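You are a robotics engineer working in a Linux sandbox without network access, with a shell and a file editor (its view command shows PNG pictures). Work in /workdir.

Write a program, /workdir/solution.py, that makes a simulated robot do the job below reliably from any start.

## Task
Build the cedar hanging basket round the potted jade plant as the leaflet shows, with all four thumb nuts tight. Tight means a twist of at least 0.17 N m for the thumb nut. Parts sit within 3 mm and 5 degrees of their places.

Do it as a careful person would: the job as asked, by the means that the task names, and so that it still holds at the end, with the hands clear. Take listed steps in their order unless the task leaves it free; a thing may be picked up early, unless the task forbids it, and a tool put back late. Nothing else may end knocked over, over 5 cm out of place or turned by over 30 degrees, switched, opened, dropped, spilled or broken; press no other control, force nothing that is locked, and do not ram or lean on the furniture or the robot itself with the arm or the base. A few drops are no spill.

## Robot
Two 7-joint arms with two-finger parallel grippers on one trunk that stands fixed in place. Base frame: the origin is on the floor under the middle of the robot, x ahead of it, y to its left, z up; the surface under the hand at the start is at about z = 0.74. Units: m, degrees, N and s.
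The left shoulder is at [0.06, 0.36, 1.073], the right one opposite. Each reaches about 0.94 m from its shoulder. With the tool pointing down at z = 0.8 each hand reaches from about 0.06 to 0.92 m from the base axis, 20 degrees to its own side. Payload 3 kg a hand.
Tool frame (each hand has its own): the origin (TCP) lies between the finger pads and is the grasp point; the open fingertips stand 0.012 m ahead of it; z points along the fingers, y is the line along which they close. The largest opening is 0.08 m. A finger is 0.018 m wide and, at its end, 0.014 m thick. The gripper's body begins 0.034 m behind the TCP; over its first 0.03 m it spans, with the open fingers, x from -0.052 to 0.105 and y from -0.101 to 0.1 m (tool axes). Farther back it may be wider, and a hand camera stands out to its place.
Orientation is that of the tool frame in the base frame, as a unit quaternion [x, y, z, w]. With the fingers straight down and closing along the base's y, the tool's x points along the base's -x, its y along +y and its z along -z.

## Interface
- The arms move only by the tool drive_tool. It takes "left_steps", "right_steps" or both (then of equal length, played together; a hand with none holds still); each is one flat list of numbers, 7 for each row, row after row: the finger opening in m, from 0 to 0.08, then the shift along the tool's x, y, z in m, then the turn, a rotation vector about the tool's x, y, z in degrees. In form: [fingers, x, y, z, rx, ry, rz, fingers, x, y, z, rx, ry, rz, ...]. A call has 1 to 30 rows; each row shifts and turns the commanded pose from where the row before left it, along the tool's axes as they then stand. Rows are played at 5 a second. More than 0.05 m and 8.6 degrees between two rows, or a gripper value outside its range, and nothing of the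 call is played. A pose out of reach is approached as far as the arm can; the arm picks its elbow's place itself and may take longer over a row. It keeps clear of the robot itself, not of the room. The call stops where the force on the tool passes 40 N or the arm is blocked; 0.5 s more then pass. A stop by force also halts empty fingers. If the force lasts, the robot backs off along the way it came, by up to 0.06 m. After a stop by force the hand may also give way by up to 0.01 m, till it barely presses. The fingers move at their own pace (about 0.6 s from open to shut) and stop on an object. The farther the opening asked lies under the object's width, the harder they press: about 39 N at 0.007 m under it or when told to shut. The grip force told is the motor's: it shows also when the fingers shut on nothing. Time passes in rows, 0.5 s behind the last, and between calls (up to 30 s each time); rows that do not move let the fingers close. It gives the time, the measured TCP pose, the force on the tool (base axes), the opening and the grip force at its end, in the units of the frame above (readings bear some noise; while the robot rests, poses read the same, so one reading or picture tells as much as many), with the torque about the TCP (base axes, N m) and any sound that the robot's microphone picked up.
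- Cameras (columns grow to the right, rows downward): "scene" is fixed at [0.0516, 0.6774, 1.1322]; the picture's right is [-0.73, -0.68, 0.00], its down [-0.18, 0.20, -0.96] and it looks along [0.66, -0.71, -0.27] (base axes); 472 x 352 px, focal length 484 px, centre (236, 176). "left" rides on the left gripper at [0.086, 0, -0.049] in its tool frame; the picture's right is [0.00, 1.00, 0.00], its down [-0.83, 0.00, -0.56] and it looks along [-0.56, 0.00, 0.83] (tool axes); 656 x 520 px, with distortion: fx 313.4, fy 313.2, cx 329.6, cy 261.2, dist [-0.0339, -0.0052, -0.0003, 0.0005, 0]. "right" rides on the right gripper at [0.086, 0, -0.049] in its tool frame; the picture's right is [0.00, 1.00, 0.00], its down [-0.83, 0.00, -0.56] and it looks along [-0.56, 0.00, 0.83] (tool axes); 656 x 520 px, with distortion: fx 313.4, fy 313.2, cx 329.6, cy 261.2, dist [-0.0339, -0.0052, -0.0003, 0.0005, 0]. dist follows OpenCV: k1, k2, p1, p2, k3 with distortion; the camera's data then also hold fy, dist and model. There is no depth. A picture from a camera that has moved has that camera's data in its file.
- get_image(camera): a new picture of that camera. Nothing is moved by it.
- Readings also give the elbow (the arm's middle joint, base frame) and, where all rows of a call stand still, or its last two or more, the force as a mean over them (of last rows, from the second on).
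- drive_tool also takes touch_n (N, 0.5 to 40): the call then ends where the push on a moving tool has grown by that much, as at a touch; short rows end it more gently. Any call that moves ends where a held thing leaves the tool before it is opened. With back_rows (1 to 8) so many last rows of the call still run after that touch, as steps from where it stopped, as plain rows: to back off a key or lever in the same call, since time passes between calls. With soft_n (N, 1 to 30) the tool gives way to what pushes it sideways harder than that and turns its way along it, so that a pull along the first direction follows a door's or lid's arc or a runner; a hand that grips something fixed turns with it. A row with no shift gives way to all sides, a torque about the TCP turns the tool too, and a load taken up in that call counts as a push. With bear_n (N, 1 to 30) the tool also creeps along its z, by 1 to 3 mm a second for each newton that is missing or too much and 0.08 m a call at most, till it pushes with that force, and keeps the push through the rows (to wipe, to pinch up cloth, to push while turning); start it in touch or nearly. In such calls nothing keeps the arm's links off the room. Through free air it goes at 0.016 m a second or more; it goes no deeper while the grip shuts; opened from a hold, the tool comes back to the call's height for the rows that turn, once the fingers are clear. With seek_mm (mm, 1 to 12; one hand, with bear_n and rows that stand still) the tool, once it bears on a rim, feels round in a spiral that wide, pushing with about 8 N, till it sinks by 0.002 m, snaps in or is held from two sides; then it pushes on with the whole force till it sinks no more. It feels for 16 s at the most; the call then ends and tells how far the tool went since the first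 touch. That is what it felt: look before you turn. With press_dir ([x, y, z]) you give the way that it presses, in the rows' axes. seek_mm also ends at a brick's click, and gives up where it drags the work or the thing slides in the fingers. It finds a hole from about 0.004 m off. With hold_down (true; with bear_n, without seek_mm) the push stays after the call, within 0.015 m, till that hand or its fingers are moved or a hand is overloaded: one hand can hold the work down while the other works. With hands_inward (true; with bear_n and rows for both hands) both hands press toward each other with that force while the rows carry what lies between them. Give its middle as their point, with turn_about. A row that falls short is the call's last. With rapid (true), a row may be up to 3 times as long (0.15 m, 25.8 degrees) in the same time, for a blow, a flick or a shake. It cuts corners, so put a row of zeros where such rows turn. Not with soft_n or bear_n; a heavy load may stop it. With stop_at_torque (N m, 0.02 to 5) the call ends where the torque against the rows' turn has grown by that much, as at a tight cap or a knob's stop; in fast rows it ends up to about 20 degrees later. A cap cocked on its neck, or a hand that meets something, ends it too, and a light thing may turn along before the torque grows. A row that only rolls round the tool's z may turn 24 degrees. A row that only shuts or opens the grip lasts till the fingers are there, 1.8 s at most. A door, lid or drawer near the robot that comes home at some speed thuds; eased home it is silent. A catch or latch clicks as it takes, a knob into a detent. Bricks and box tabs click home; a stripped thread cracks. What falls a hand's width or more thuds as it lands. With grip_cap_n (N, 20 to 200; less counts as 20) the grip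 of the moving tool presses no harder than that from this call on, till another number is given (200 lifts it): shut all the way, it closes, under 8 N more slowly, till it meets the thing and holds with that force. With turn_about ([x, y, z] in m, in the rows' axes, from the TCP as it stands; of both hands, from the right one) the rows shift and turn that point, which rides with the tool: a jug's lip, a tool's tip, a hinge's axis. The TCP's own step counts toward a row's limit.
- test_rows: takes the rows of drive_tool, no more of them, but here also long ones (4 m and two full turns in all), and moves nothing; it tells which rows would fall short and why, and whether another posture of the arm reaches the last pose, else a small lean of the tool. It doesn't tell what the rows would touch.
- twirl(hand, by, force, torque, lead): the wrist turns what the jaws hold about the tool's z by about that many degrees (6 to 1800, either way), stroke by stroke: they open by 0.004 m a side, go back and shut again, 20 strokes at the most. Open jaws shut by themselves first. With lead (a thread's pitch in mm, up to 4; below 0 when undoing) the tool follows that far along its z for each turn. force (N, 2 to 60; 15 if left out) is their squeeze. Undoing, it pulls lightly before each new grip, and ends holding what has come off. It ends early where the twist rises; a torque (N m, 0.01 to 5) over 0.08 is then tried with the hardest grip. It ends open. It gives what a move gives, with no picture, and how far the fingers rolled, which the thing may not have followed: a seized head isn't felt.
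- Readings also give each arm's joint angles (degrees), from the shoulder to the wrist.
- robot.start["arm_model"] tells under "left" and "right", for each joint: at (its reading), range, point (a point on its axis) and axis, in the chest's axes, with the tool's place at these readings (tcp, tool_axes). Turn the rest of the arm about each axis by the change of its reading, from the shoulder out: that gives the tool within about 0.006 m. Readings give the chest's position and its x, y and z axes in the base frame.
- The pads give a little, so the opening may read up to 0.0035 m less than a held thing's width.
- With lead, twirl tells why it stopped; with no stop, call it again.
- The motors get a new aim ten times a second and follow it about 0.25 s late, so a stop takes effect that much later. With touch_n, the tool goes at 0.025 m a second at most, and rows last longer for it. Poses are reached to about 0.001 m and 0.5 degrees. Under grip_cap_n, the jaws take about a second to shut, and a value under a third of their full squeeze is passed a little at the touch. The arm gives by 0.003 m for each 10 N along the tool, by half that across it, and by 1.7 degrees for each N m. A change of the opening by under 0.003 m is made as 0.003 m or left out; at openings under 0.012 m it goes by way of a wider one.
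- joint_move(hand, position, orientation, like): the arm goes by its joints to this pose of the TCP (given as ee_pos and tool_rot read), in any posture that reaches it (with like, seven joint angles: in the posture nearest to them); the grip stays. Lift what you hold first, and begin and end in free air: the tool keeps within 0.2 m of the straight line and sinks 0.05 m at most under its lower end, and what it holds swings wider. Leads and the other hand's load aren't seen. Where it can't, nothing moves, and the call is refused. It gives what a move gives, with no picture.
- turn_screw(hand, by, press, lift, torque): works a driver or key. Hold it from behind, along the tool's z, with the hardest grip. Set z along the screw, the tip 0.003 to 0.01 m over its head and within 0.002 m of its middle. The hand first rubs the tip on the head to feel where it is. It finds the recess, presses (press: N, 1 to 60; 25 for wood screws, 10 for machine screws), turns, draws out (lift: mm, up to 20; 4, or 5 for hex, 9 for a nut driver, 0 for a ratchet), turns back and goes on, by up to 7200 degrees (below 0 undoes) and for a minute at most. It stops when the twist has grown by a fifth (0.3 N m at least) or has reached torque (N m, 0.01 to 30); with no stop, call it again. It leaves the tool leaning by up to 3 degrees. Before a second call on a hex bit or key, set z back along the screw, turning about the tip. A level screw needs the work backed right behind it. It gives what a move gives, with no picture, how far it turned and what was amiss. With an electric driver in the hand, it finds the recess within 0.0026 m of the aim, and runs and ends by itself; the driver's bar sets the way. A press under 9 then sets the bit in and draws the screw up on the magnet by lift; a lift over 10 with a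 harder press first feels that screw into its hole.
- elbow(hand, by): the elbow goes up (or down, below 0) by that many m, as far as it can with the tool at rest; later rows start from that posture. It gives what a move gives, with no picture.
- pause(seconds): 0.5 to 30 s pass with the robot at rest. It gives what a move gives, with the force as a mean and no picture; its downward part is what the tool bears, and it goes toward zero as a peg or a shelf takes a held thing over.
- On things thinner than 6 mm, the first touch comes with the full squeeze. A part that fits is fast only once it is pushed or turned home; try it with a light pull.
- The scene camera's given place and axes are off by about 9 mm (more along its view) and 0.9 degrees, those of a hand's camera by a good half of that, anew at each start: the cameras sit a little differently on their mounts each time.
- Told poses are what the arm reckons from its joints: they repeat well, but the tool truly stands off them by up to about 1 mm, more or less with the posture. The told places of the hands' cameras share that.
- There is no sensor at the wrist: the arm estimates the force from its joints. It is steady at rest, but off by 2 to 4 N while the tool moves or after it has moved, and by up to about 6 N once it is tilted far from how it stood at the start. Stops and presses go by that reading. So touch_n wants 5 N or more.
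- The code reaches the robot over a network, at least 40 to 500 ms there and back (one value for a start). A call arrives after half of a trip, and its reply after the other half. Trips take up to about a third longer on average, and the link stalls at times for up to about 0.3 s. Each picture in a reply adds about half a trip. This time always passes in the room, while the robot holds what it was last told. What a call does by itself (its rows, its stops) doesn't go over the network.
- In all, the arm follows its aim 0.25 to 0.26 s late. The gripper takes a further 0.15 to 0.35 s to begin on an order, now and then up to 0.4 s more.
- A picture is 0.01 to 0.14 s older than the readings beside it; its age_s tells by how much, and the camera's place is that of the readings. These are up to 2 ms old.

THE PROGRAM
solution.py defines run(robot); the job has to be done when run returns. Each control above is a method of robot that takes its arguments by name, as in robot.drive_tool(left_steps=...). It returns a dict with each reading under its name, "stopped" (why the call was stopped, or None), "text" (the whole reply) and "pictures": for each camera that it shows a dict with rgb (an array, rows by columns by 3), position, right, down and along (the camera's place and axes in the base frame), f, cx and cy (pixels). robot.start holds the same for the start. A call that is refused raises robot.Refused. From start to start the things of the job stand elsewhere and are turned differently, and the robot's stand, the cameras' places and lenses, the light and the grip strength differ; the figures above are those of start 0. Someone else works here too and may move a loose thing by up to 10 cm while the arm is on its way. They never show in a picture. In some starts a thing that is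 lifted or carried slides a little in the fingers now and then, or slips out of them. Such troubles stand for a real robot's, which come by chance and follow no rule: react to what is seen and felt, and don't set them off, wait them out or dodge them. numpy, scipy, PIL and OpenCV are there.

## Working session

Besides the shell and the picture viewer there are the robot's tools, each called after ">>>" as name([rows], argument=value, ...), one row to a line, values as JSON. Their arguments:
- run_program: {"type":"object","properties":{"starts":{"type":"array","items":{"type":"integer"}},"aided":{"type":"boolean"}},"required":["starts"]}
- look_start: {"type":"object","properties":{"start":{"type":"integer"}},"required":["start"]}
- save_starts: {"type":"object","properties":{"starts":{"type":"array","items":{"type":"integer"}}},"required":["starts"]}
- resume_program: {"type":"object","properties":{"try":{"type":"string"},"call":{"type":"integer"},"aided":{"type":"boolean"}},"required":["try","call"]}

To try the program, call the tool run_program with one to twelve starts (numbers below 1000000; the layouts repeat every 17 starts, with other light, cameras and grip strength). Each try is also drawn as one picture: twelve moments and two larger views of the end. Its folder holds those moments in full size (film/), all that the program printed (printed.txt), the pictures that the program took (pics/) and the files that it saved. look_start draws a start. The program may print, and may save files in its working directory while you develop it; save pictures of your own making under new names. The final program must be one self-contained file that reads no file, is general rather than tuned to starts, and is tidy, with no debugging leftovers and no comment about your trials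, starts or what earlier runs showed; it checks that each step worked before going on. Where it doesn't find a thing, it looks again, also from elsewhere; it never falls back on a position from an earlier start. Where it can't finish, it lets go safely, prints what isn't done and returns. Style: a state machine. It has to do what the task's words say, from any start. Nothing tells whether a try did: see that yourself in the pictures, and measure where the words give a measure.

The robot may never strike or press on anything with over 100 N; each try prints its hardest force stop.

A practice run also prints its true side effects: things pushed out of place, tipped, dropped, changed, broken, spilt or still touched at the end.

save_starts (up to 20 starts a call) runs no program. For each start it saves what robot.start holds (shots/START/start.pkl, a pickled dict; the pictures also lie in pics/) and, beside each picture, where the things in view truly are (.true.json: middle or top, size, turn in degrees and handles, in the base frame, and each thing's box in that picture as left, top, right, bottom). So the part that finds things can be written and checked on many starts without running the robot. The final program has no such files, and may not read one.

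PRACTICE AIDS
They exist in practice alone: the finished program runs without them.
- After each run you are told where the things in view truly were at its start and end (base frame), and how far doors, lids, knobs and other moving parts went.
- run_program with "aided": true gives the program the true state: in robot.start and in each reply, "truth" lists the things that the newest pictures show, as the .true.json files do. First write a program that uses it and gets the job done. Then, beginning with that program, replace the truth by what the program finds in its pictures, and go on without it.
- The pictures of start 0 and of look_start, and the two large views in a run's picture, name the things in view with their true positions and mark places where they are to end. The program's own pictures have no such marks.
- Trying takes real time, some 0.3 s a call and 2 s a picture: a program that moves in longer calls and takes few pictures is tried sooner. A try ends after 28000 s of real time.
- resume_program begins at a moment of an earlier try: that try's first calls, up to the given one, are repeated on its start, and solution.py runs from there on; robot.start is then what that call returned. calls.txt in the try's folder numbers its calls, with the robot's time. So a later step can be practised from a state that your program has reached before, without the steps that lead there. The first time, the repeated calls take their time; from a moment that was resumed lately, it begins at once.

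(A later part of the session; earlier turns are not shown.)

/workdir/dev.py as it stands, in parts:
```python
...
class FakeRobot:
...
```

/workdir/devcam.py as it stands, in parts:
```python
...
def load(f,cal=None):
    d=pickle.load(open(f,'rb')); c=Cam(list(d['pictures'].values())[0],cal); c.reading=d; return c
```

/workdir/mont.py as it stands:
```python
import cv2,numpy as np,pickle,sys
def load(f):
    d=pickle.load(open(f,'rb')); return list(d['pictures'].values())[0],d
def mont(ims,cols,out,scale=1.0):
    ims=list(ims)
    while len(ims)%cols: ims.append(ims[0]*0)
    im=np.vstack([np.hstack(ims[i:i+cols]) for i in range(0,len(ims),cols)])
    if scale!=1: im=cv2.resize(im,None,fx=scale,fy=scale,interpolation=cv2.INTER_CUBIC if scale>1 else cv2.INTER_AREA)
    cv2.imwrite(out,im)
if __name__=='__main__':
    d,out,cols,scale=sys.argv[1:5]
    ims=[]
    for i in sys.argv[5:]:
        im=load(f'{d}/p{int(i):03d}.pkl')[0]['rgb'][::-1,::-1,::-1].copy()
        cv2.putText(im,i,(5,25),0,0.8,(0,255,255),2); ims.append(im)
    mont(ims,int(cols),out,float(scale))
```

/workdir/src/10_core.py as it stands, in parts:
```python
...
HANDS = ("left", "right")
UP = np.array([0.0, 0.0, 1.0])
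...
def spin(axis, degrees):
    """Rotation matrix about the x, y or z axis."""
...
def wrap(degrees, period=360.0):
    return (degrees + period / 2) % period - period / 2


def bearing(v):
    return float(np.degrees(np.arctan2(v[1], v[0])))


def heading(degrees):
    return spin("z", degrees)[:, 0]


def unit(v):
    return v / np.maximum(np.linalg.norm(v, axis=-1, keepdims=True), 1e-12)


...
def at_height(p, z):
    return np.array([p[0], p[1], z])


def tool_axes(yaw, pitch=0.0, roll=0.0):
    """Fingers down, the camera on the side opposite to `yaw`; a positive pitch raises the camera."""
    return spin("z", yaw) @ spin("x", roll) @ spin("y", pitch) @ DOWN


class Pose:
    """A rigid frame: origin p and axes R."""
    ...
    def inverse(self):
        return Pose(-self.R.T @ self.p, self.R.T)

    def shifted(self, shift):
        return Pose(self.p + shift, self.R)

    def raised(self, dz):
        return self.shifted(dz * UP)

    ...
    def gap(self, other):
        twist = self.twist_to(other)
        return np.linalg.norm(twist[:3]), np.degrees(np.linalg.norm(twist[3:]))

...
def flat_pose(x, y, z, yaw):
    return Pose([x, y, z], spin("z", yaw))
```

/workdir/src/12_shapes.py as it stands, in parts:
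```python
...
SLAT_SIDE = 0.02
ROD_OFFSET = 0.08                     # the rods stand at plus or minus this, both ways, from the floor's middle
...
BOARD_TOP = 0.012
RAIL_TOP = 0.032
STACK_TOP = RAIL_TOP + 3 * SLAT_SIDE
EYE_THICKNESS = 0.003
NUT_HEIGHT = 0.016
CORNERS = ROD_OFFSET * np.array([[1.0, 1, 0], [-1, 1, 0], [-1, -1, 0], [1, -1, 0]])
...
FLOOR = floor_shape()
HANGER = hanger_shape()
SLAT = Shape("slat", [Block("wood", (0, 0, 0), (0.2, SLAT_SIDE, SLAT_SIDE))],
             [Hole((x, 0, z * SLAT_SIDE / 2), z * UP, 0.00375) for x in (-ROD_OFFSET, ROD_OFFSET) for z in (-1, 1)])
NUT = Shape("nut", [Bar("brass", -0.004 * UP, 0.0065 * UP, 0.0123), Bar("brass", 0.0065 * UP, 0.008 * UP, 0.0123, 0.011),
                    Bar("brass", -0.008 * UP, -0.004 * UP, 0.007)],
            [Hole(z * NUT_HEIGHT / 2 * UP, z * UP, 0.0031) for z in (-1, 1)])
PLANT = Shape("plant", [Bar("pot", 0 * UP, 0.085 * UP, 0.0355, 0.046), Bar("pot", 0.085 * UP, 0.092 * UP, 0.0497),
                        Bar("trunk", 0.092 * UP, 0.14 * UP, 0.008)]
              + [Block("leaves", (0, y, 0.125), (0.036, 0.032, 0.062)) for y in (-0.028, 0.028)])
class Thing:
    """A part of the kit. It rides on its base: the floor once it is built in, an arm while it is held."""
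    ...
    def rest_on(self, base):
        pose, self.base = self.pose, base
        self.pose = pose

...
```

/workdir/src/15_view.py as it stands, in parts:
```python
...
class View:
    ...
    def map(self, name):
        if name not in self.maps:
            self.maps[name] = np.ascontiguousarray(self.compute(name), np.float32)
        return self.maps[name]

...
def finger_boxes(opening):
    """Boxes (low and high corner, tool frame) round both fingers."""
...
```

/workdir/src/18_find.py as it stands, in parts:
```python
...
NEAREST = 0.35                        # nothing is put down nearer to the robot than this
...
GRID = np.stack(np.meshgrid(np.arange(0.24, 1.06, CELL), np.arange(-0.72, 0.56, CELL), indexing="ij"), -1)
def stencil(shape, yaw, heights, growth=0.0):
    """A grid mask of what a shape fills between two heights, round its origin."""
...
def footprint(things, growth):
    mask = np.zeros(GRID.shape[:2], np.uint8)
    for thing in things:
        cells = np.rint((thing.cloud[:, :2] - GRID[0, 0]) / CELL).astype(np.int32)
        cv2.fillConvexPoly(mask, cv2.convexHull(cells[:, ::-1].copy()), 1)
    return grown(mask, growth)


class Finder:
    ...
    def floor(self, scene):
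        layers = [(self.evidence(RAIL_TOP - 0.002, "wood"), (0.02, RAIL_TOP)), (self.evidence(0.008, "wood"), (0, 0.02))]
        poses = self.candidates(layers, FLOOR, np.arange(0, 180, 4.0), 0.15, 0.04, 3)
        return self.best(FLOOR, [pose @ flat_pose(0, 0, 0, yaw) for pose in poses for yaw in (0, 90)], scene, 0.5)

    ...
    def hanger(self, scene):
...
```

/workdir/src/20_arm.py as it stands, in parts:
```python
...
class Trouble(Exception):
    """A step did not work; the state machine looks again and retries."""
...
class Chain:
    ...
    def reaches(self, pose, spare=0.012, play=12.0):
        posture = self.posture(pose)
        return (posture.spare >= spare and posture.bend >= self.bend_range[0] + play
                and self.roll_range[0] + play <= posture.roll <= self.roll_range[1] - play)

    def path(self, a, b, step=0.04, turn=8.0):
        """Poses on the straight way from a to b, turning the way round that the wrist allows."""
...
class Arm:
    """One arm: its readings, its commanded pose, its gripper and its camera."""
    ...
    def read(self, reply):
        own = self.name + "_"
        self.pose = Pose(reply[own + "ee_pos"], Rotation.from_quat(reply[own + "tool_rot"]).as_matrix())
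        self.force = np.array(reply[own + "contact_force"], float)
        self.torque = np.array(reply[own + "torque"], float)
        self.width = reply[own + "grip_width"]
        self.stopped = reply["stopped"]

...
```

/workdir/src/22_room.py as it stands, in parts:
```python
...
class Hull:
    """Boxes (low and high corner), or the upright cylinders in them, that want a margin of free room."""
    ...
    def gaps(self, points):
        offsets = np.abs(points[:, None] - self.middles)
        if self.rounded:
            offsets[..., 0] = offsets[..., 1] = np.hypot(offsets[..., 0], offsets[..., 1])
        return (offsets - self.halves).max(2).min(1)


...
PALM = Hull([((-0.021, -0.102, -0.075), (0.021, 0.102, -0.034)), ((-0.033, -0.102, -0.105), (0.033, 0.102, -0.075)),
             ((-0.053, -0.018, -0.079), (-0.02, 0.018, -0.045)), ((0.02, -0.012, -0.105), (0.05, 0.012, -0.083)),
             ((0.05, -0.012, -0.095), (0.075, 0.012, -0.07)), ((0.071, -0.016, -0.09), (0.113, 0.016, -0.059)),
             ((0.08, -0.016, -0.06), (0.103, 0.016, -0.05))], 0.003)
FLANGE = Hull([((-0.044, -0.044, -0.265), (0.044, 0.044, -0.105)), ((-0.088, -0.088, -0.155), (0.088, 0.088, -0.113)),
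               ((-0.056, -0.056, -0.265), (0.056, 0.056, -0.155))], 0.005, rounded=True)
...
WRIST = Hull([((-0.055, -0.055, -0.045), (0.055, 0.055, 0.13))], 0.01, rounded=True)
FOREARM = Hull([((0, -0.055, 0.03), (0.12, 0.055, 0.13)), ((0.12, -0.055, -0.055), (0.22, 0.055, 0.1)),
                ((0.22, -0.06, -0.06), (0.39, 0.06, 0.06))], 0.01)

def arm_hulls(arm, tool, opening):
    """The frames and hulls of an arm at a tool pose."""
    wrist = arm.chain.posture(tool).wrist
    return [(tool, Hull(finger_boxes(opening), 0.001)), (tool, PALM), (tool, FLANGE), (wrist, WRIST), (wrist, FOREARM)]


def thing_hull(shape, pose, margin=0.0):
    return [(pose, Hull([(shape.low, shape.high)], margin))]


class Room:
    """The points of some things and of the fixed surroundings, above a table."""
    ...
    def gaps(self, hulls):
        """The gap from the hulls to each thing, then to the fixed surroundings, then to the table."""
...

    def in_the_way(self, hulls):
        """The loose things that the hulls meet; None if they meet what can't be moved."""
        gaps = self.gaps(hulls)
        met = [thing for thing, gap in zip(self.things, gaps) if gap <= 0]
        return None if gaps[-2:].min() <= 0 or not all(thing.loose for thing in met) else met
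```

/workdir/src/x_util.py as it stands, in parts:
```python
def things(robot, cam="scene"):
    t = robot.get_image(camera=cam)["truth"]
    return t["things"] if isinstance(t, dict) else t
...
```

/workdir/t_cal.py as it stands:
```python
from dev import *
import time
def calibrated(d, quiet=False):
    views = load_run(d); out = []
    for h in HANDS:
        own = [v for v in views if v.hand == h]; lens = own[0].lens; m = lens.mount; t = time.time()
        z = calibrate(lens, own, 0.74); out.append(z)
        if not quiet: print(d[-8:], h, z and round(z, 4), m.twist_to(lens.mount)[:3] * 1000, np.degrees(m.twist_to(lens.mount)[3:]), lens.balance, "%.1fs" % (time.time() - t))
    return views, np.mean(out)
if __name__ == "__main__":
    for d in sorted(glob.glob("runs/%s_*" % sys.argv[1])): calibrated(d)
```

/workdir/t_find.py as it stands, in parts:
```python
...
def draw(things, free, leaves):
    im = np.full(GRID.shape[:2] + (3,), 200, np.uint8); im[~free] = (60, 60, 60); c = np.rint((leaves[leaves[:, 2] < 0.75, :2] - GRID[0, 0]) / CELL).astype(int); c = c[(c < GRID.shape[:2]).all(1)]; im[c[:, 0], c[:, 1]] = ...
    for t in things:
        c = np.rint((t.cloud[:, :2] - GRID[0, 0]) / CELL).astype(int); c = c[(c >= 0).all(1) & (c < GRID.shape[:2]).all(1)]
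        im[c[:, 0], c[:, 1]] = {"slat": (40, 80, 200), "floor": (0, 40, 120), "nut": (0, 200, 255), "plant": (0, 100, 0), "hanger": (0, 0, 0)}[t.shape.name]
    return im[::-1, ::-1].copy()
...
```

View /workdir/v/m.png

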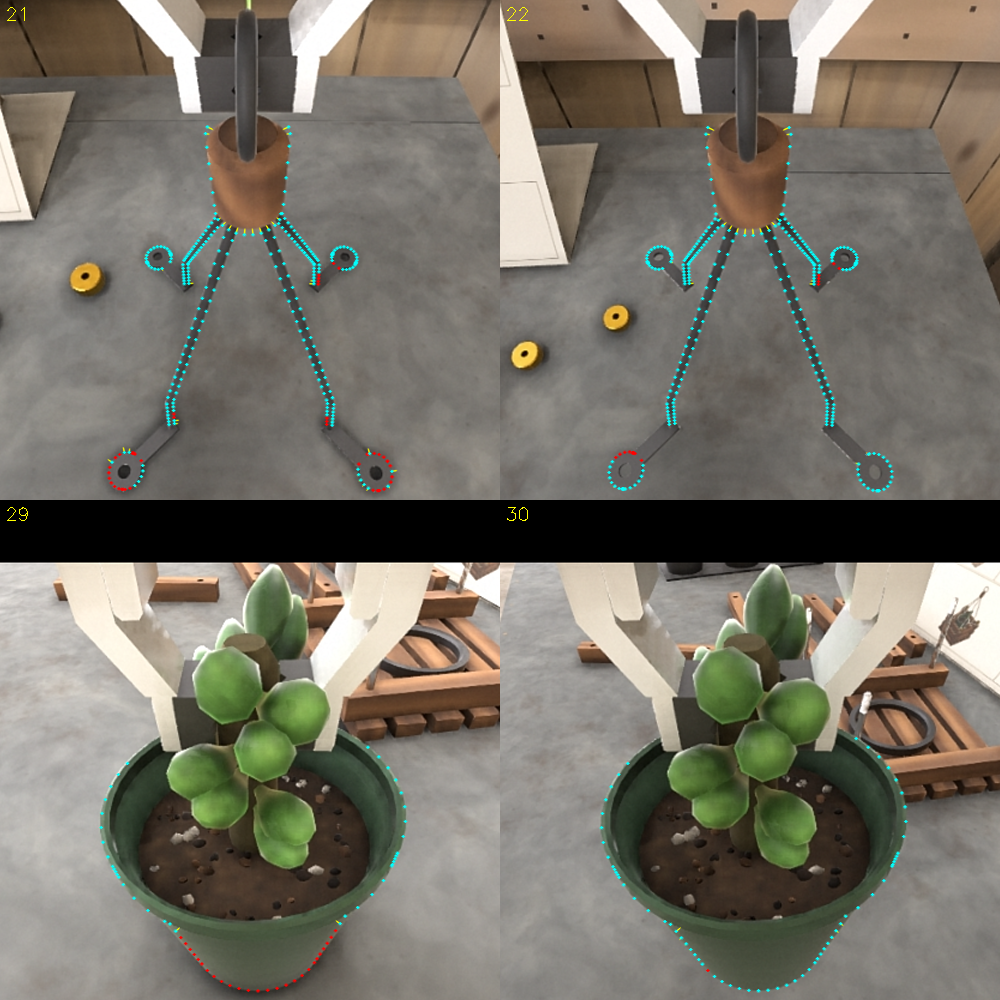

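```bash
cd /workdir
cat > src/24_grips.py <<'E'


# ---------------------------------------------------------------- seats and ways to take hold

HOVER = 0.06                          # the hand looks from this far above a grip
NUT_PITCH = -10.0                     # the hand leans away from the hanger by this much at a nut


def slat_seat(layer, side):
    turn = spin("z", 90 * (layer % 2))
    return Pose(turn @ (0, side * ROD_OFFSET, RAIL_TOP + (layer + 0.5) * SLAT_SIDE), turn)


# Where the parts belong in the floor's frame, in the leaflet's order.
SEATS = {SLAT: [slat_seat(layer, side) for layer in range(3) for side in (-1, 1)],
         PLANT: [Pose(BOARD_TOP * UP)],
         HANGER: [Pose(STACK_TOP * UP)],
         NUT: [Pose(corner + (STACK_TOP + EYE_THICKNESS + NUT_HEIGHT / 2) * UP) for corner in CORNERS]}


class Use(Enum):
    BUILD = "held so that it can be built in"
    CARRY = "held so that it can be put elsewhere"
    SLIDE = "gripped and slid over the table"
    RAKE = "drawn nearer by the fingertips behind it"


# The tool's pose in the thing's frame, the opening on the way there, the width once shut, and a cost.
Grip = namedtuple("Grip", "use pose opening width cost")


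def slat_grips():
    for yaw, pitch, along, opening in product((0, 180), (15, 0, 30), (0, 0.03, -0.03, 0.06, -0.06, -0.08), (0.032, 0.025)):
        use = Use.BUILD if pitch == 15 and along == 0 else Use.CARRY
        pose = Pose((along - 0.004) * heading(yaw) + 0.0065 * UP, tool_axes(yaw, pitch))
        yield Grip(use, pose, opening, SLAT_SIDE, 3 * abs(along) + abs(pitch - 15) / 150 - 10 * opening)
    for yaw, pitch, along in product((90, 270), (35, -30, 45), (0, 0.03, -0.03, 0.055, -0.055, 0.08, -0.08)):
        axes = tool_axes(yaw + 180 * (pitch < 0), pitch)
        edge = np.array([along, 0, SLAT_SIDE / 2]) - SLAT_SIDE / 2 * heading(yaw)
        pose = Pose(edge + axes @ (0.0115 * np.sign(pitch), 0, -0.004), axes)
        yield Grip(Use.RAKE, pose, float(np.clip(0.16 - 2 * abs(along), 0.0, 0.06)), None, 6 * abs(along))


def nut_grips():
    for yaw, pitch in product(range(0, 360, 20), (NUT_PITCH, 20)):
        use = Use.BUILD if pitch == NUT_PITCH else Use.CARRY
        yield Grip(use, Pose(0.009 * UP, tool_axes(yaw, pitch)), 0.035, 0.0245, abs(pitch) / 100)


def plant_grips():
    for yaw, pitch in product((90, 270), (0, 12)):
        yield Grip(Use.BUILD, Pose(0.129 * UP, tool_axes(yaw, pitch)), 0.04, 0.0165, pitch / 50)


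def hanger_grips():
    for yaw, pitch in product((0, 180), (0, 12, 24)):
        axes = tool_axes(yaw, pitch)
        yield Grip(Use.BUILD, Pose(0.2245 * UP - 0.009 * axes[:, 2], axes), 0.03, 0.0046, pitch / 100)
    for yaw, pitch in product(range(0, 360, 15), (50, 60)):
        yield Grip(Use.CARRY, Pose(0.195 * UP, tool_axes(yaw, pitch)), 0.06, 0.026, pitch / 100)


def bar_grips(bar):
    """Grips for sliding the basket by one of its rails or slats, given by its pose in the floor's frame."""
    for yaw, along, pitch in product((0, 180), (0, 0.045, -0.045), (0, 15)):
        pose = bar @ Pose(along * heading(yaw) + 0.0105 * UP, tool_axes(yaw, pitch))
        yield Grip(Use.SLIDE, pose, 0.032, SLAT_SIDE, abs(along) + pitch / 100)


def fitting(shape, grips):
    """Those grips in which the hand clears the thing itself."""
    room = Room([], shape.cloud, shape.low[2])
    return [grip for grip in grips if room.clear(hand_hulls(grip.pose, grip.opening))]


GRIPS = {shape: fitting(shape, grips()) for shape, grips in
         ((SLAT, slat_grips), (NUT, nut_grips), (PLANT, plant_grips), (HANGER, hanger_grips))}
RAILS = [flat_pose(side * ROD_OFFSET, 0, RAIL_TOP - SLAT_SIDE / 2, 90) for side in (-1, 1)]
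E
python3 - <<'E'
s=open('/workdir/src/22_room.py').read()
a=s.index('def arm_hulls'); b=s.index('def thing_hull')
s=s[:a]+'''def hand_hulls(tool, opening):
    """The frames and hulls of a hand at a tool pose."""
    return [(tool, Hull(finger_boxes(opening), 0.001)), (tool, PALM), (tool, FLANGE)]


def arm_hulls(arm, tool, opening):
    wrist = arm.chain.posture(tool).wrist
    return hand_hulls(tool, opening) + [(wrist, WRIST), (wrist, FOREARM)]


'''+s[b:]
s=s.replace('''    def in_the_way(self, hulls):''','''    def in_the_way(self, hulls, margin=0.0):''').replace('''if gap <= 0]
        return None if gaps[-2:].min() <= 0 or not all(thing.loose for thing in met) else met''','''if gap <= margin]
        return met if gaps[-2] > margin and gaps[-1] > 0 and all(thing.loose for thing in met) else None''')
s=s.replace('''def thing_hull(shape, pose, margin=0.0):
    return [(pose, Hull([(shape.low, shape.high)], margin))]''','''def thing_hull(shape, pose, margin=0.0):
    """A thing's box, with a margin at its sides."""
    return [(pose, Hull([(shape.low - (margin, margin, -0.004), shape.high + (margin, margin, 0))], 0.0))]''')
open('/workdir/src/22_room.py','w').write(s)
E
cat > src/26_world.py <<'E'


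# ---------------------------------------------------------------- planning

# A thing's way to a goal pose in one grip, and the loose things that have to go first.
Move = namedtuple("Move", "arm thing grip goal blockers")
# The yaws between which an arm's hand can turn at a rod without meeting the hanger.
Stroke = namedtuple("Stroke", "arm low high")

# Turned like this and standing about here, the basket offers each rod to one of the arms.
NUT_SITE = flat_pose(0.54, -0.04, 0, -33)
LEAST_STROKE = 70


class World:
    """Where everything is, and what the hands can do there."""

    def __init__(self, arms, level, things, free, fixed):
        self.arms, self.level, self.things, self.free, self.fixed = arms, level, things, free, fixed
        self.floor = next(thing for thing in things if thing.shape is FLOOR)

    def loose(self, shape):
        return [thing for thing in self.things if thing.shape is shape and thing.loose]

    def built(self, shape=None):
        return [thing for thing in self.things if thing.base is self.floor and shape in (None, thing.shape)]

    def open_seats(self, shape):
        """The seats that are next for a kind of part."""
        seats = [seat for seat in SEATS[shape] if all(seat.gap(thing.place)[0] > 0.016 for thing in self.built(shape))]
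        return [seat for seat in seats if seat.p[2] < seats[0].p[2] + 0.001]

    def room(self, *without):
        return Room([thing for thing in self.things if thing not in without], self.fixed, self.level)

    def access(self, arm, tool, opening, room, margin=0.0):
        """The loose things in the hand's way down to a pose; None if it can't go there."""
        if not (arm.chain.reaches(tool) and arm.chain.reaches(tool.raised(HOVER))):
            return None
        hulls = arm_hulls(arm, tool, opening) + [hull for z in (0.02, 0.05) for hull in hand_hulls(tool.raised(z), opening)]
        return room.in_the_way(hulls, margin)

    def route(self, arm, goal):
        """Corners of a way up, across and down to a tool pose, as low as it is clear."""
        room, chain = self.room(arm.load), arm.chain

        def clear(tool, margin):
            hulls = arm_hulls(arm, tool, max(arm.opening, arm.width))
            hulls += thing_hull(arm.load.shape, tool @ arm.load.place, 0.004) if arm.load else []
            return chain.reaches(tool, 0.003, 3.0) and room.clear(hulls, margin)

        for margin in (0.012, 0.003, -0.001):
            ends = [arm.aim, goal]
            for z in np.arange(min(arm.aim.p[2], goal.p[2]), 1.26, 0.015):
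                higher = [end.raised(max(0.0, z - end.p[2])) for end in ends]
                ends = [new if chain.reaches(new, 0.008, 3.0) else old for new, old in zip(higher, ends)]
                way = [ends[0]] + chain.path(*ends, 0.02, 6.0)
                if all(clear(tool, margin) for tool in way[::4] + way):
                    return ends + [goal]
        raise Trouble("no clear way for the %s hand" % arm.name)

    # ------------------------------------------------------------ single moves

    def strain(self, arm, tool):
        posture = arm.chain.posture(tool)
        return 3 * max(0.0, 0.08 - posture.spare) + abs(posture.roll - arm.chain.roll_range.mean()) / 1500

    def grips(self, thing, uses):
        """The ways to reach for a thing where it is, as (cost, arm, grip)."""
        found = [(grip.cost + self.strain(arm, thing.pose @ grip.pose), arm, grip)
                 for grip in GRIPS[thing.shape] if grip.use in uses
                 for arm in self.arms if arm.chain.reaches(thing.pose @ grip.pose)]
        return sorted(found, key=lambda entry: entry[0])

    def transfer(self, things, goals, uses):
        """The best move of one of the things to one of the poses that goals(arm, grip) gives, or None."""
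        options = []
        for thing in things:
            for cost, arm, grip in self.grips(thing, uses):
                options += [(cost + self.strain(arm, goal @ grip.pose) + thing.pose.gap(goal)[0] + thing.pose.gap(goal)[1] / 900,
                             Move(arm, thing, grip, goal, None)) for goal in goals(arm, grip) if arm.chain.reaches(goal @ grip.pose)]
        options.sort(key=lambda option: option[0])
        rooms, best = {}, None
        for margin in (0.0015, 0.0):
            for _, move in options:
                if move.thing not in rooms:
                    rooms[move.thing] = self.room(move.thing)
                blockers = []
                for pose in (move.thing.pose, move.goal):
                    met = self.access(move.arm, pose @ move.grip.pose, move.grip.opening, rooms[move.thing], margin)
                    blockers = None if met is None else blockers + [thing for thing in met if thing not in blockers]
                    if blockers is None or best and len(blockers) >= len(best.blockers):
                        break
                else:
                    best = move._replace(blockers=blockers)
                    if not blockers:
                        return best
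        return best

    def spots(self, thing, kept):
        """Poses for a thing on the bare table outside the cells `kept`, the nearest first."""
        taken = ~self.free | kept
        for other in self.things:
            if other is not thing:
                wide = thing.shape.tall and other.shape.tall or PLANT in (thing.shape, other.shape)
                taken = taken | footprint([other], 0.05 if wide else 0.028)
        found = []
        for turn in {SLAT: range(-90, 91, 30), HANGER: (-30, 0, 30), PLANT: (-45, 0, 45, 90)}.get(thing.shape, (0,)):
            yaw = thing.pose.yaw + turn
            outline = stencil(thing.shape, yaw, (-1, 1), 0.005).astype(np.float32)
            overlap = cv2.filter2D(taken.astype(np.float32), -1, outline)
            for x, y in GRID[::12, ::12][overlap[::12, ::12] < 0.5]:
                if min(np.hypot(x - arm.chain.shoulder[0], y - arm.chain.shoulder[1]) for arm in self.arms) < 0.76:
                    pose = flat_pose(x, y, self.level - thing.shape.low[2], yaw)
                    found.append((np.linalg.norm(pose.p - thing.pose.p) + abs(turn) / 1000, pose))
        return [pose for _, pose in sorted(found, key=lambda entry: entry[0])]

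    def holds(self, thing, uses, room, count=8):
        """The cheapest few (arm, grip) that nothing hinders."""
        found = []
        for margin in (0.0015, 0.0):
            for _, arm, grip in self.grips(thing, uses):
                if len(found) < count and self.access(arm, thing.pose @ grip.pose, grip.opening, room, margin) == []:
                    found.append((arm, grip))
            if found:
                break
        return found

    def shift(self, thing, kept, good=lambda pose: True):
        """A move of a thing to the nearest good spot outside the cells `kept`, or None."""
        room = self.room(thing)
        holds = self.holds(thing, (Use.BUILD, Use.CARRY), room)
        for spot in self.spots(thing, kept)[:400] if holds else []:
            for arm, grip in holds:
                if self.access(arm, spot @ grip.pose, grip.opening + 0.006, room, 0.003) == []:
                    if good(spot):
                        return Move(arm, thing, grip, spot, [])
                    break
        return None

    def rake(self, thing, good=lambda pose: True):
        """A move that draws a slat nearer, to the first good place or else as far as it goes; or None."""
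        room, best = self.room(thing), None
        for arm, grip in self.holds(thing, (Use.RAKE,), room, 4):
            way = unit(at_height(-(thing.pose @ grip.pose).R[:, 2], 0))
            if way @ unit(arm.chain.shoulder - thing.pose.p) < 0.3:
                continue
            for length in np.arange(0.01, 0.13, 0.01):
                goal = thing.pose.shifted(length * way)
                if self.access(arm, goal @ grip.pose, grip.opening, room) != [] or not room.clear(thing_hull(SLAT, goal, 0.015 * (length > 0.02))):
                    break
                if length > 0.025 and good(goal.shifted(-0.01 * way)):
                    return Move(arm, thing, grip, goal, [])
                if length > 0.045 and (best is None or best.grip is grip and length < 0.075):
                    best = Move(arm, thing, grip, goal, [])
        return best

    def make_way(self, blockers, kept):
        """A move that gets one of these things out of the cells `kept`, or else frees one of them; or None."""
        for thing in sorted(blockers, key=lambda thing: thing.pose.p[0]):
            move = self.shift(thing, kept | self.site_cells(thing)) or self.shift(thing, kept)
            if move:
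                return move
        for thing in blockers:
            blocked = self.transfer([thing], lambda arm, grip: [thing.pose], (Use.BUILD, Use.CARRY))
            for other in blocked.blockers if blocked else []:
                move = self.shift(other, kept | around(thing.pose.p, 0.14) | self.site_cells(other))
                if move:
                    return move
        return next(filter(None, map(self.rake, blockers)), None)

    def toward(self, things, goals):
        """The next move toward building one of the things in: that move itself, or one that prepares it."""
        direct = self.transfer(things, goals, (Use.BUILD,))
        if direct and not direct.blockers:
            return direct, True
        if direct:
            kept = around((direct.thing.pose @ direct.grip.pose).p, 0.13) | around(direct.goal.p, 0.13)
            move = self.make_way(direct.blockers, kept)
            if move:
                return move, False
        for thing in sorted(things, key=lambda thing: thing.pose.p[0]):
            def good(pose):
                old, thing.pose = thing.pose, pose
                move = self.transfer([thing], goals, (Use.BUILD,))
                thing.pose = old
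                return move and not move.blockers

            raked = self.rake(thing, good)
            move = raked if raked and good(raked.goal) else self.shift(thing, self.site_cells(thing), good) or raked
            if move:
                return move, False
        move = self.make_way(things, around(self.floor.pose.p, 0.15))
        if move is None:
            raise Trouble("no way to take the %s" % things[0].shape.name)
        return move, False

    def seat_goals(self, shape):
        poses = [self.floor.pose @ seat @ flat_pose(0, 0, 0, yaw) for seat in self.open_seats(shape) for yaw in (0, 180)]
        return lambda arm, grip: poses

    # ------------------------------------------------------------ where the basket has to stand

    def site_cells(self, thing):
        """The cells that the basket and the hands at it will need."""
        growth = 0.11 if thing.shape.tall else 0.035
        return footprint([self.floor], growth) | footprint([Thing(FLOOR, NUT_SITE)], growth)

    def stroke(self, floor, seat):
        """The widest stroke of an arm at a rod of the whole basket, standing at the pose `floor`."""
        room = Room([Thing(shape, floor @ SEATS[shape][0]) for shape in (PLANT, HANGER)], self.fixed, self.level)
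        nut = floor(seat.p)
        yaws = bearing(floor.p - nut) + np.arange(-70, 71, 5.0)
        best = Stroke(self.arms[0], 0, 0)
        for arm in self.arms:
            low = None
            for yaw in yaws:
                tools = [Pose(nut + z * UP, tool_axes(yaw, NUT_PITCH)) for z in (0.009, 0.035)]
                if all(arm.chain.reaches(tool) and room.clear(arm_hulls(arm, tool, 0.035)[1:]) for tool in tools):
                    low = yaw if low is None else low
                    best = Stroke(arm, low, yaw) if yaw - low > best.high - best.low else best
                else:
                    low = None
        return best

    def workable(self, floor, spare):
        """Whether the next parts can be built in with the floor at this pose, with something to spare (0 to 1)."""
        slats = self.loose(SLAT)
        if not slats:
            strokes = (self.stroke(floor, seat) for seat in SEATS[NUT])
            return all(stroke.high - stroke.low >= LEAST_STROKE + 20 * spare for stroke in strokes)
        arm = min(self.arms, key=lambda arm: sum(np.linalg.norm(slat.pose.p - arm.chain.shoulder) for slat in slats))
        room = Room([], self.fixed, self.level)
        tools = [[floor @ seat @ grip.pose for grip in GRIPS[SLAT] if grip.use is Use.BUILD] for seat in SEATS[SLAT][:4]]
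        return all(any(arm.chain.reaches(tool, 0.015 + 0.02 * spare) and self.access(arm, tool, 0.032, room) == []
                       for tool in own) for own in tools)

    def sweep(self, goal):
        """The floor's poses on its way to a goal: first across, then round."""
        start = self.floor.pose
        across = [Pose(start.p + t * (goal.p - start.p), start.R) for t in np.linspace(0, 1, int(start.gap(goal)[0] / 0.04) + 2)]
        turn = wrap(goal.yaw - start.yaw)
        return across + [Pose(goal.p, spin("z", t * turn) @ start.R) for t in np.linspace(0, 1, int(abs(turn) / 6) + 2)[1:]]

    def slide(self, goal):
        """A move that slides the basket to a goal, or None."""
        bars = [thing.place for thing in self.built(SLAT)] or RAILS
        grips = [grip for bar in bars if bar.p[2] > max(bar.p[2] for bar in bars) - 0.01 for grip in bar_grips(bar)]
        whole, others = self.room(), self.room(self.floor, *self.built())
        poses = self.sweep(goal)
        swept = others.in_the_way([hull for pose in poses[1:] for hull in thing_hull(FLOOR, pose, 0.006)])
        options = [(grip.cost + self.strain(arm, self.floor.pose @ grip.pose) + self.strain(arm, goal @ grip.pose), arm, grip)
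                   for grip in grips for arm in self.arms if swept is not None]
        best = None
        for _, arm, grip in sorted(options, key=lambda option: option[0]):
            met = [self.access(arm, pose @ grip.pose, grip.opening, others if i else whole) for i, pose in enumerate(poses[::2] + [goal])]
            rolls = [arm.chain.posture(pose @ grip.pose).roll for pose in poses]
            if None not in met and np.ptp(rolls) < 150:
                blockers = list(dict.fromkeys(sum(met, swept)))
                if best is None or len(blockers) < len(best.blockers):
                    best = Move(arm, self.floor, grip, goal, blockers)
                if len(blockers) == len(swept):
                    break
        return best

    def site(self):
        """The workable pose for the floor that takes the least moving of things, or None."""
        start, others = self.floor.pose, self.room(self.floor, *self.built())
        if self.loose(SLAT):
            grid = product(np.arange(0.48, 0.73, 0.02), np.arange(-0.24, 0.13, 0.03), [0.0])
        else:
            turn = wrap(NUT_SITE.yaw - start.yaw, 90)
            grid = product(NUT_SITE.p[0] + np.arange(-0.06, 0.07, 0.02), NUT_SITE.p[1] + np.arange(-0.08, 0.09, 0.02),
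                           turn + np.array([-5.0, 0, 5]))
        options = []
        for x, y, turn in grid:
            goal = flat_pose(x, y, self.level, start.yaw + turn)
            met = others.in_the_way([hull for pose in self.sweep(goal)[1:] for hull in thing_hull(FLOOR, pose, 0.006)])
            if met is not None:
                near = sum(thing.shape.tall and np.linalg.norm(thing.pose.p - goal.p) < 0.22 for thing in others.things)
                options.append((len(met) + near + 4 * np.linalg.norm(goal.p - start.p), goal))
        options.sort(key=lambda option: option[0])
        for spare in (1.0, 0.25):
            for _, goal in options:
                if self.workable(goal, spare) and self.slide(goal):
                    return goal
        return None


def around(point, radius):
    return np.linalg.norm(GRID - point[:2], axis=2) < radius
E
cat > t_plan.py <<'E'
from dev import *
from t_find import draw
import time
SH={s.name:s for s in (FLOOR,SLAT,NUT,PLANT,HANGER)}
def world_of(d):
    w=pickle.load(open(d+"/world.pkl","rb")); arms=[Arm(FakeRobot(),h) for h in HANDS]
    fixed=w["leaves"]; fixed=fixed[fixed[:,0]>0.5]
    return World(arms,w["level"],[Thing(SH[n],Pose(p,R)) for n,p,R in w["things"]],w["free"]&(GRID[...,0]>NEAREST),fixed)
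def say(m,t): return "%s:%s%s(%.2f,%.2f)>(%.2f,%.2f)%s"%(m.arm.name[0],m.grip.use.name[0] if not t else "*",m.thing.shape.name[0],*m.thing.pose.p[:2],*m.goal.p[:2],"")
def simulate(W,verbose=True):
    out=[]; site=None; ims=[]; slow=0
    for n in range(45):
        t=time.time(); shape=next((s for s in (SLAT,PLANT,HANGER,NUT) if W.loose(s)),None)
        if shape is None: break
        final=False
        if shape in (SLAT,PLANT) and not W.workable(W.floor.pose,0):
            site=site or W.site(); m=W.slide(site)
            if m.blockers: m=W.make_way(m.blockers,footprint([Thing(FLOOR,p) for p in W.sweep(site)],0.02))
            else: site=None; out.append("[%.0f]"%m.goal.yaw)
        elif shape is NUT:
            seat,st=min(((s,W.stroke(W.floor.pose,s)) for s in W.open_seats(NUT)),key=lambda p:p[1].high-p[1].low)
            tool=Pose(W.floor.pose(seat.p)+0.009*UP,tool_axes((st.low+st.high)/2,NUT_PITCH)); out.append("<%d>"%(st.high-st.low))
            m,final=W.toward(W.loose(NUT),lambda arm,grip:[tool@grip.pose.inverse()] if arm is st.arm else [])
        else: m,final=W.toward(W.loose(shape),W.seat_goals(shape))
        dt=time.time()-t; slow+=dt
        out.append(say(m,final)+("{%.0fs}"%dt if dt>3 else ""))
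        for a in W.arms:
            if a is not m.arm: a.aim=a.parking
        a=m.arm; a.opening=a.width=m.grip.opening
        try:
            W.route(a,(m.thing.pose@m.grip.pose).raised(HOVER)); a.aim=(m.thing.pose@m.grip.pose).raised(0.02)
            if m.grip.use in (Use.BUILD,Use.CARRY):
                a.pose=m.thing.pose@m.grip.pose; m.thing.rest_on(a); a.load=m.thing
                W.route(a,(m.goal@m.grip.pose).raised(0.09 if final else 0.02))
        except Trouble as e: out.append("!!ROUTE")
        a.load=None; m.thing.base=None; m.thing.pose=m.goal; a.aim=(m.goal@m.grip.pose).raised(HOVER)
        if final: m.thing.rest_on(W.floor)
    print(n,"moves, plan %.0fs:"%slow," ".join(out) if verbose else "")
if __name__=="__main__":
    print({s.name:[sum(g.use is u for g in G) for u in Use] for s,G in GRIPS.items()})
    for d in sorted(sum([glob.glob("runs/%s*" % a) for a in sys.argv[1:]], [])):
        print(d[-7:],end=" "); 
        try: simulate(world_of(d))
        except Exception as e:
            import traceback; traceback.print_exc()
E
python3 t_plan.py 014_start35 014_start42
```

```text
{'slat': [4, 68, 0, 42], 'nut': [18, 18, 0, 0], 'plant': [2, 0, 0, 0], 'hanger': [6, 28, 0, 0]}
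start35 start42 Traceback (most recent call last):
  File "/workdir/t_plan.py", line 43, in <module>
    try: simulate(world_of(d))
         ~~~~~~~~^^^^^^^^^^^^^
  File "/workdir/t_plan.py", line 24, in simulate
    else: m,final=W.toward(W.loose(shape),W.seat_goals(shape))
                  ~~~~~~~~^^^^^^^^^^^^^^^^^^^^^^^^^^^^^^^^^^^^
  File "<string>", line 1288, in toward
dev.Trouble: no way to take the slat
Traceback (most recent call last):
  File "/workdir/t_plan.py", line 43, in <module>
    try: simulate(world_of(d))
         ~~~~~~~~^^^^^^^^^^^^^
  File "/workdir/t_plan.py", line 26, in simulate
    out.append(say(m,final)+("{%.0fs}"%dt if dt>3 else ""))
               ~~~^^^^^^^^^
  File "/workdir/t_plan.py", line 9, in say
    def say(m,t): return "%s:%s%s(%.2f,%.2f)>(%.2f,%.2f)%s"%(m.arm.name[0],m.grip.use.name[0] if not t else "*",m.thing.shape.name[0],*m.thing.pose.p[:2],*m.goal.p[:2],"")
                                                             ^^^^^
AttributeError: 'NoneType' object has no attribute 'arm'
```

```bash
cd /workdir && wc -l src/[0-9]*.py && python3 - <<'E'
s=open('t_plan.py').read()
s=s.replace("def simulate(W,verbose=True):\n    out=[];","def simulate(W,out,verbose=True):\n    ")
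s=s.replace("     site=None; ims","    site=None; ims")
s=s.replace('''        try: simulate(world_of(d))
        except Exception as e:
            import traceback; traceback.print_exc()''','''        out=[]; W=world_of(d)
        try: simulate(W,out)
        except Exception as e:
            print(" ".join(out),"\\n   FAIL",repr(e)); pickle.dump([(t.shape.name,t.place.p,t.place.R,t.base is not None) for t in W.things],open("v/fail%s.pkl"%d.split("start")[1],"wb"))
        ims.append(draw(W.things,W.free,W.fixed))
    mont(ims,min(3,len(ims)),"v/m.png")''')
s=s.replace('if __name__=="__main__":\n','if __name__=="__main__":\n    ims=[]\n')
open('t_plan.py','w').write(s)
E
python3 t_plan.py 014_start35 014_start42
```

```text
  108 src/10_core.py
  209 src/12_shapes.py
  131 src/15_view.py
   99 src/16_fit.py
  109 src/17_calib.py
  148 src/18_find.py
  132 src/20_arm.py
   79 src/22_room.py
   78 src/24_grips.py
  291 src/26_world.py
 1384 total
{'slat': [4, 68, 0, 42], 'nut': [18, 18, 0, 0], 'plant': [2, 0, 0, 0], 'hanger': [6, 28, 0, 0]}
start35 l:Bs(0.65,0.10)>(0.57,0.30) l:Bs(0.71,0.14)>(0.39,0.18) l:Bs(0.76,0.11)>(0.45,0.45) [95] r:Sf(0.72,-0.16)>(0.68,0.12) l:*s(0.46,0.21)>(0.60,0.11) l:*s(0.46,-0.04)>(0.76,0.13) l:*s(0.39,0.18)>(0.67,0.20) l:*s(0.45,0.45)>(0.69,0.04) l:Cs(0.57,0.30)>(0.54,0.30) l:*s(0.54,0.30)>(0.60,0.11) 
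   FAIL Trouble('no way to take the slat')
start42 l:Bs(0.52,-0.00)>(0.48,-0.21) r:Bn(0.62,-0.20)>(0.45,-0.27) r:Bn(0.63,-0.09)>(0.57,0.15) r:Bn(0.66,-0.27)>(0.75,-0.36) 
   FAIL AttributeError("'NoneType' object has no attribute 'arm'")
```

```bash
cd /workdir && cat > t_dbg.py <<'E'
from t_plan import *
W=world_of("runs/014_start35")
room=W.room(); print([t.shape.name for t in room.things])
for bar in RAILS:
    for g in bar_grips(bar):
        T=W.floor.pose@g.pose
        print(np.round(g.pose.p,3),"%.2f"%g.cost,[(a.name[0],"%.3f"%a.chain.posture(T).spare) for a in W.arms],[round(room.gaps([h])[0]*1000,1) for h in hand_hulls(T,g.opening)])
for x in np.arange(0.5,0.72,0.02): print("%.2f"%x,"".join("#" if W.workable(flat_pose(x,y,W.level,W.floor.pose.yaw),1) else "." for y in np.arange(0.12,-0.25,-0.03)))
E
python3 t_dbg.py
```

```text
['floor', 'plant', 'hanger', 'slat', 'slat', 'slat', 'slat', 'slat', 'slat', 'nut', 'nut', 'nut', 'nut']
[-0.08   0.     0.032] 0.00 [('l', '-0.094'), ('r', '0.121')] [np.float64(2.9), np.float64(-14.2), np.float64(28.8)]
[-0.08   0.     0.032] 0.15 [('l', '-0.063'), ('r', '0.164')] [np.float64(1.7), np.float64(-4.8), np.float64(7.7)]
[-0.08   0.045  0.032] 0.04 [('l', '-0.064'), ('r', '0.165')] [np.float64(5.0), np.float64(-18.5), np.float64(25.5)]
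[-0.08   0.045  0.032] 0.20 [('l', '-0.035'), ('r', '0.208')] [np.float64(4.5), np.float64(-9.6), np.float64(18.4)]
[-0.08  -0.045  0.032] 0.04 [('l', '-0.125'), ('r', '0.076')] [np.float64(5.0), np.float64(-2.5), np.float64(25.5)]
[-0.08  -0.045  0.032] 0.20 [('l', '-0.093'), ('r', '0.121')] [np.float64(4.5), np.float64(3.5), np.float64(6.3)]
[-0.08   0.     0.032] 0.00 [('l', '-0.094'), ('r', '0.121')] [np.float64(2.9), np.float64(-14.2), np.float64(28.8)]
[-0.08   0.     0.032] 0.15 [('l', '-0.132'), ('r', '0.067')] [np.float64(1.7), np.float64(-4.8), np.float64(7.7)]
[-0.08  -0.045  0.032] 0.04 [('l', '-0.125'), ('r', '0.076')] [np.float64(5.0), np.float64(-18.5), np.float64(25.5)]
[-0.08  -0.045  0.032] 0.20 [('l', '-0.165'), ('r', '0.022')] [np.float64(4.5), np.float64(-9.6), np.float64(18.4)]
[-0.08   0.045  0.032] 0.04 [('l', '-0.064'), ('r', '0.165')] [np.float64(5.0), np.float64(-2.5), np.float64(25.5)]
[-0.08   0.045  0.032] 0.20 [('l', '-0.101'), ('r', '0.111')] [np.float64(4.5), np.float64(3.5), np.float64(6.3)]
[0.08  0.    0.032] 0.00 [('l', '0.014'), ('r', '0.088')] [np.float64(2.9), np.float64(-14.2), np.float64(28.8)]
[0.08  0.    0.032] 0.15 [('l', '0.049'), ('r', '0.131')] [np.float64(1.7), np.float64(-4.8), np.float64(7.7)]
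[0.08  0.045 0.032] 0.04 [('l', '0.048'), ('r', '0.131')] [np.float64(5.0), np.float64(-18.5), np.float64(25.5)]
[0.08  0.045 0.032] 0.20 [('l', '0.082'), ('r', '0.172')] [np.float64(4.5), np.float64(-9.6), np.float64(18.4)]
[ 0.08  -0.045  0.032] 0.04 [('l', '-0.021'), ('r', '0.046')] [np.float64(5.0), np.float64(-2.5), np.float64(25.5)]
[ 0.08  -0.045  0.032] 0.20 [('l', '0.015'), ('r', '0.089')] [np.float64(4.5), np.float64(3.5), np.float64(6.3)]
[0.08  0.    0.032] 0.00 [('l', '0.014'), ('r', '0.088')] [np.float64(2.9), np.float64(-14.2), np.float64(28.8)]
[0.08  0.    0.032] 0.15 [('l', '-0.028'), ('r', '0.037')] [np.float64(1.7), np.float64(-4.8), np.float64(7.7)]
[ 0.08  -0.045  0.032] 0.04 [('l', '-0.021'), ('r', '0.046')] [np.float64(5.0), np.float64(-18.5), np.float64(25.5)]
[ 0.08  -0.045  0.032] 0.20 [('l', '-0.065'), ('r', '-0.006')] [np.float64(4.5), np.float64(-9.6), np.float64(18.4)]
[0.08  0.045 0.032] 0.04 [('l', '0.048'), ('r', '0.131')] [np.float64(5.0), np.float64(-2.5), np.float64(25.5)]
[0.08  0.045 0.032] 0.20 [('l', '0.007'), ('r', '0.080')] [np.float64(4.5), np.float64(3.5), np.float64(6.3)]
0.50 ##########...
0.52 #########....
0.54 ########.....
0.56 ########.....
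0.58 #######......
0.60 ######.......
0.62 #####........
0.64 ####.........
0.66 ###..........
0.68 #............
0.70 .............
```

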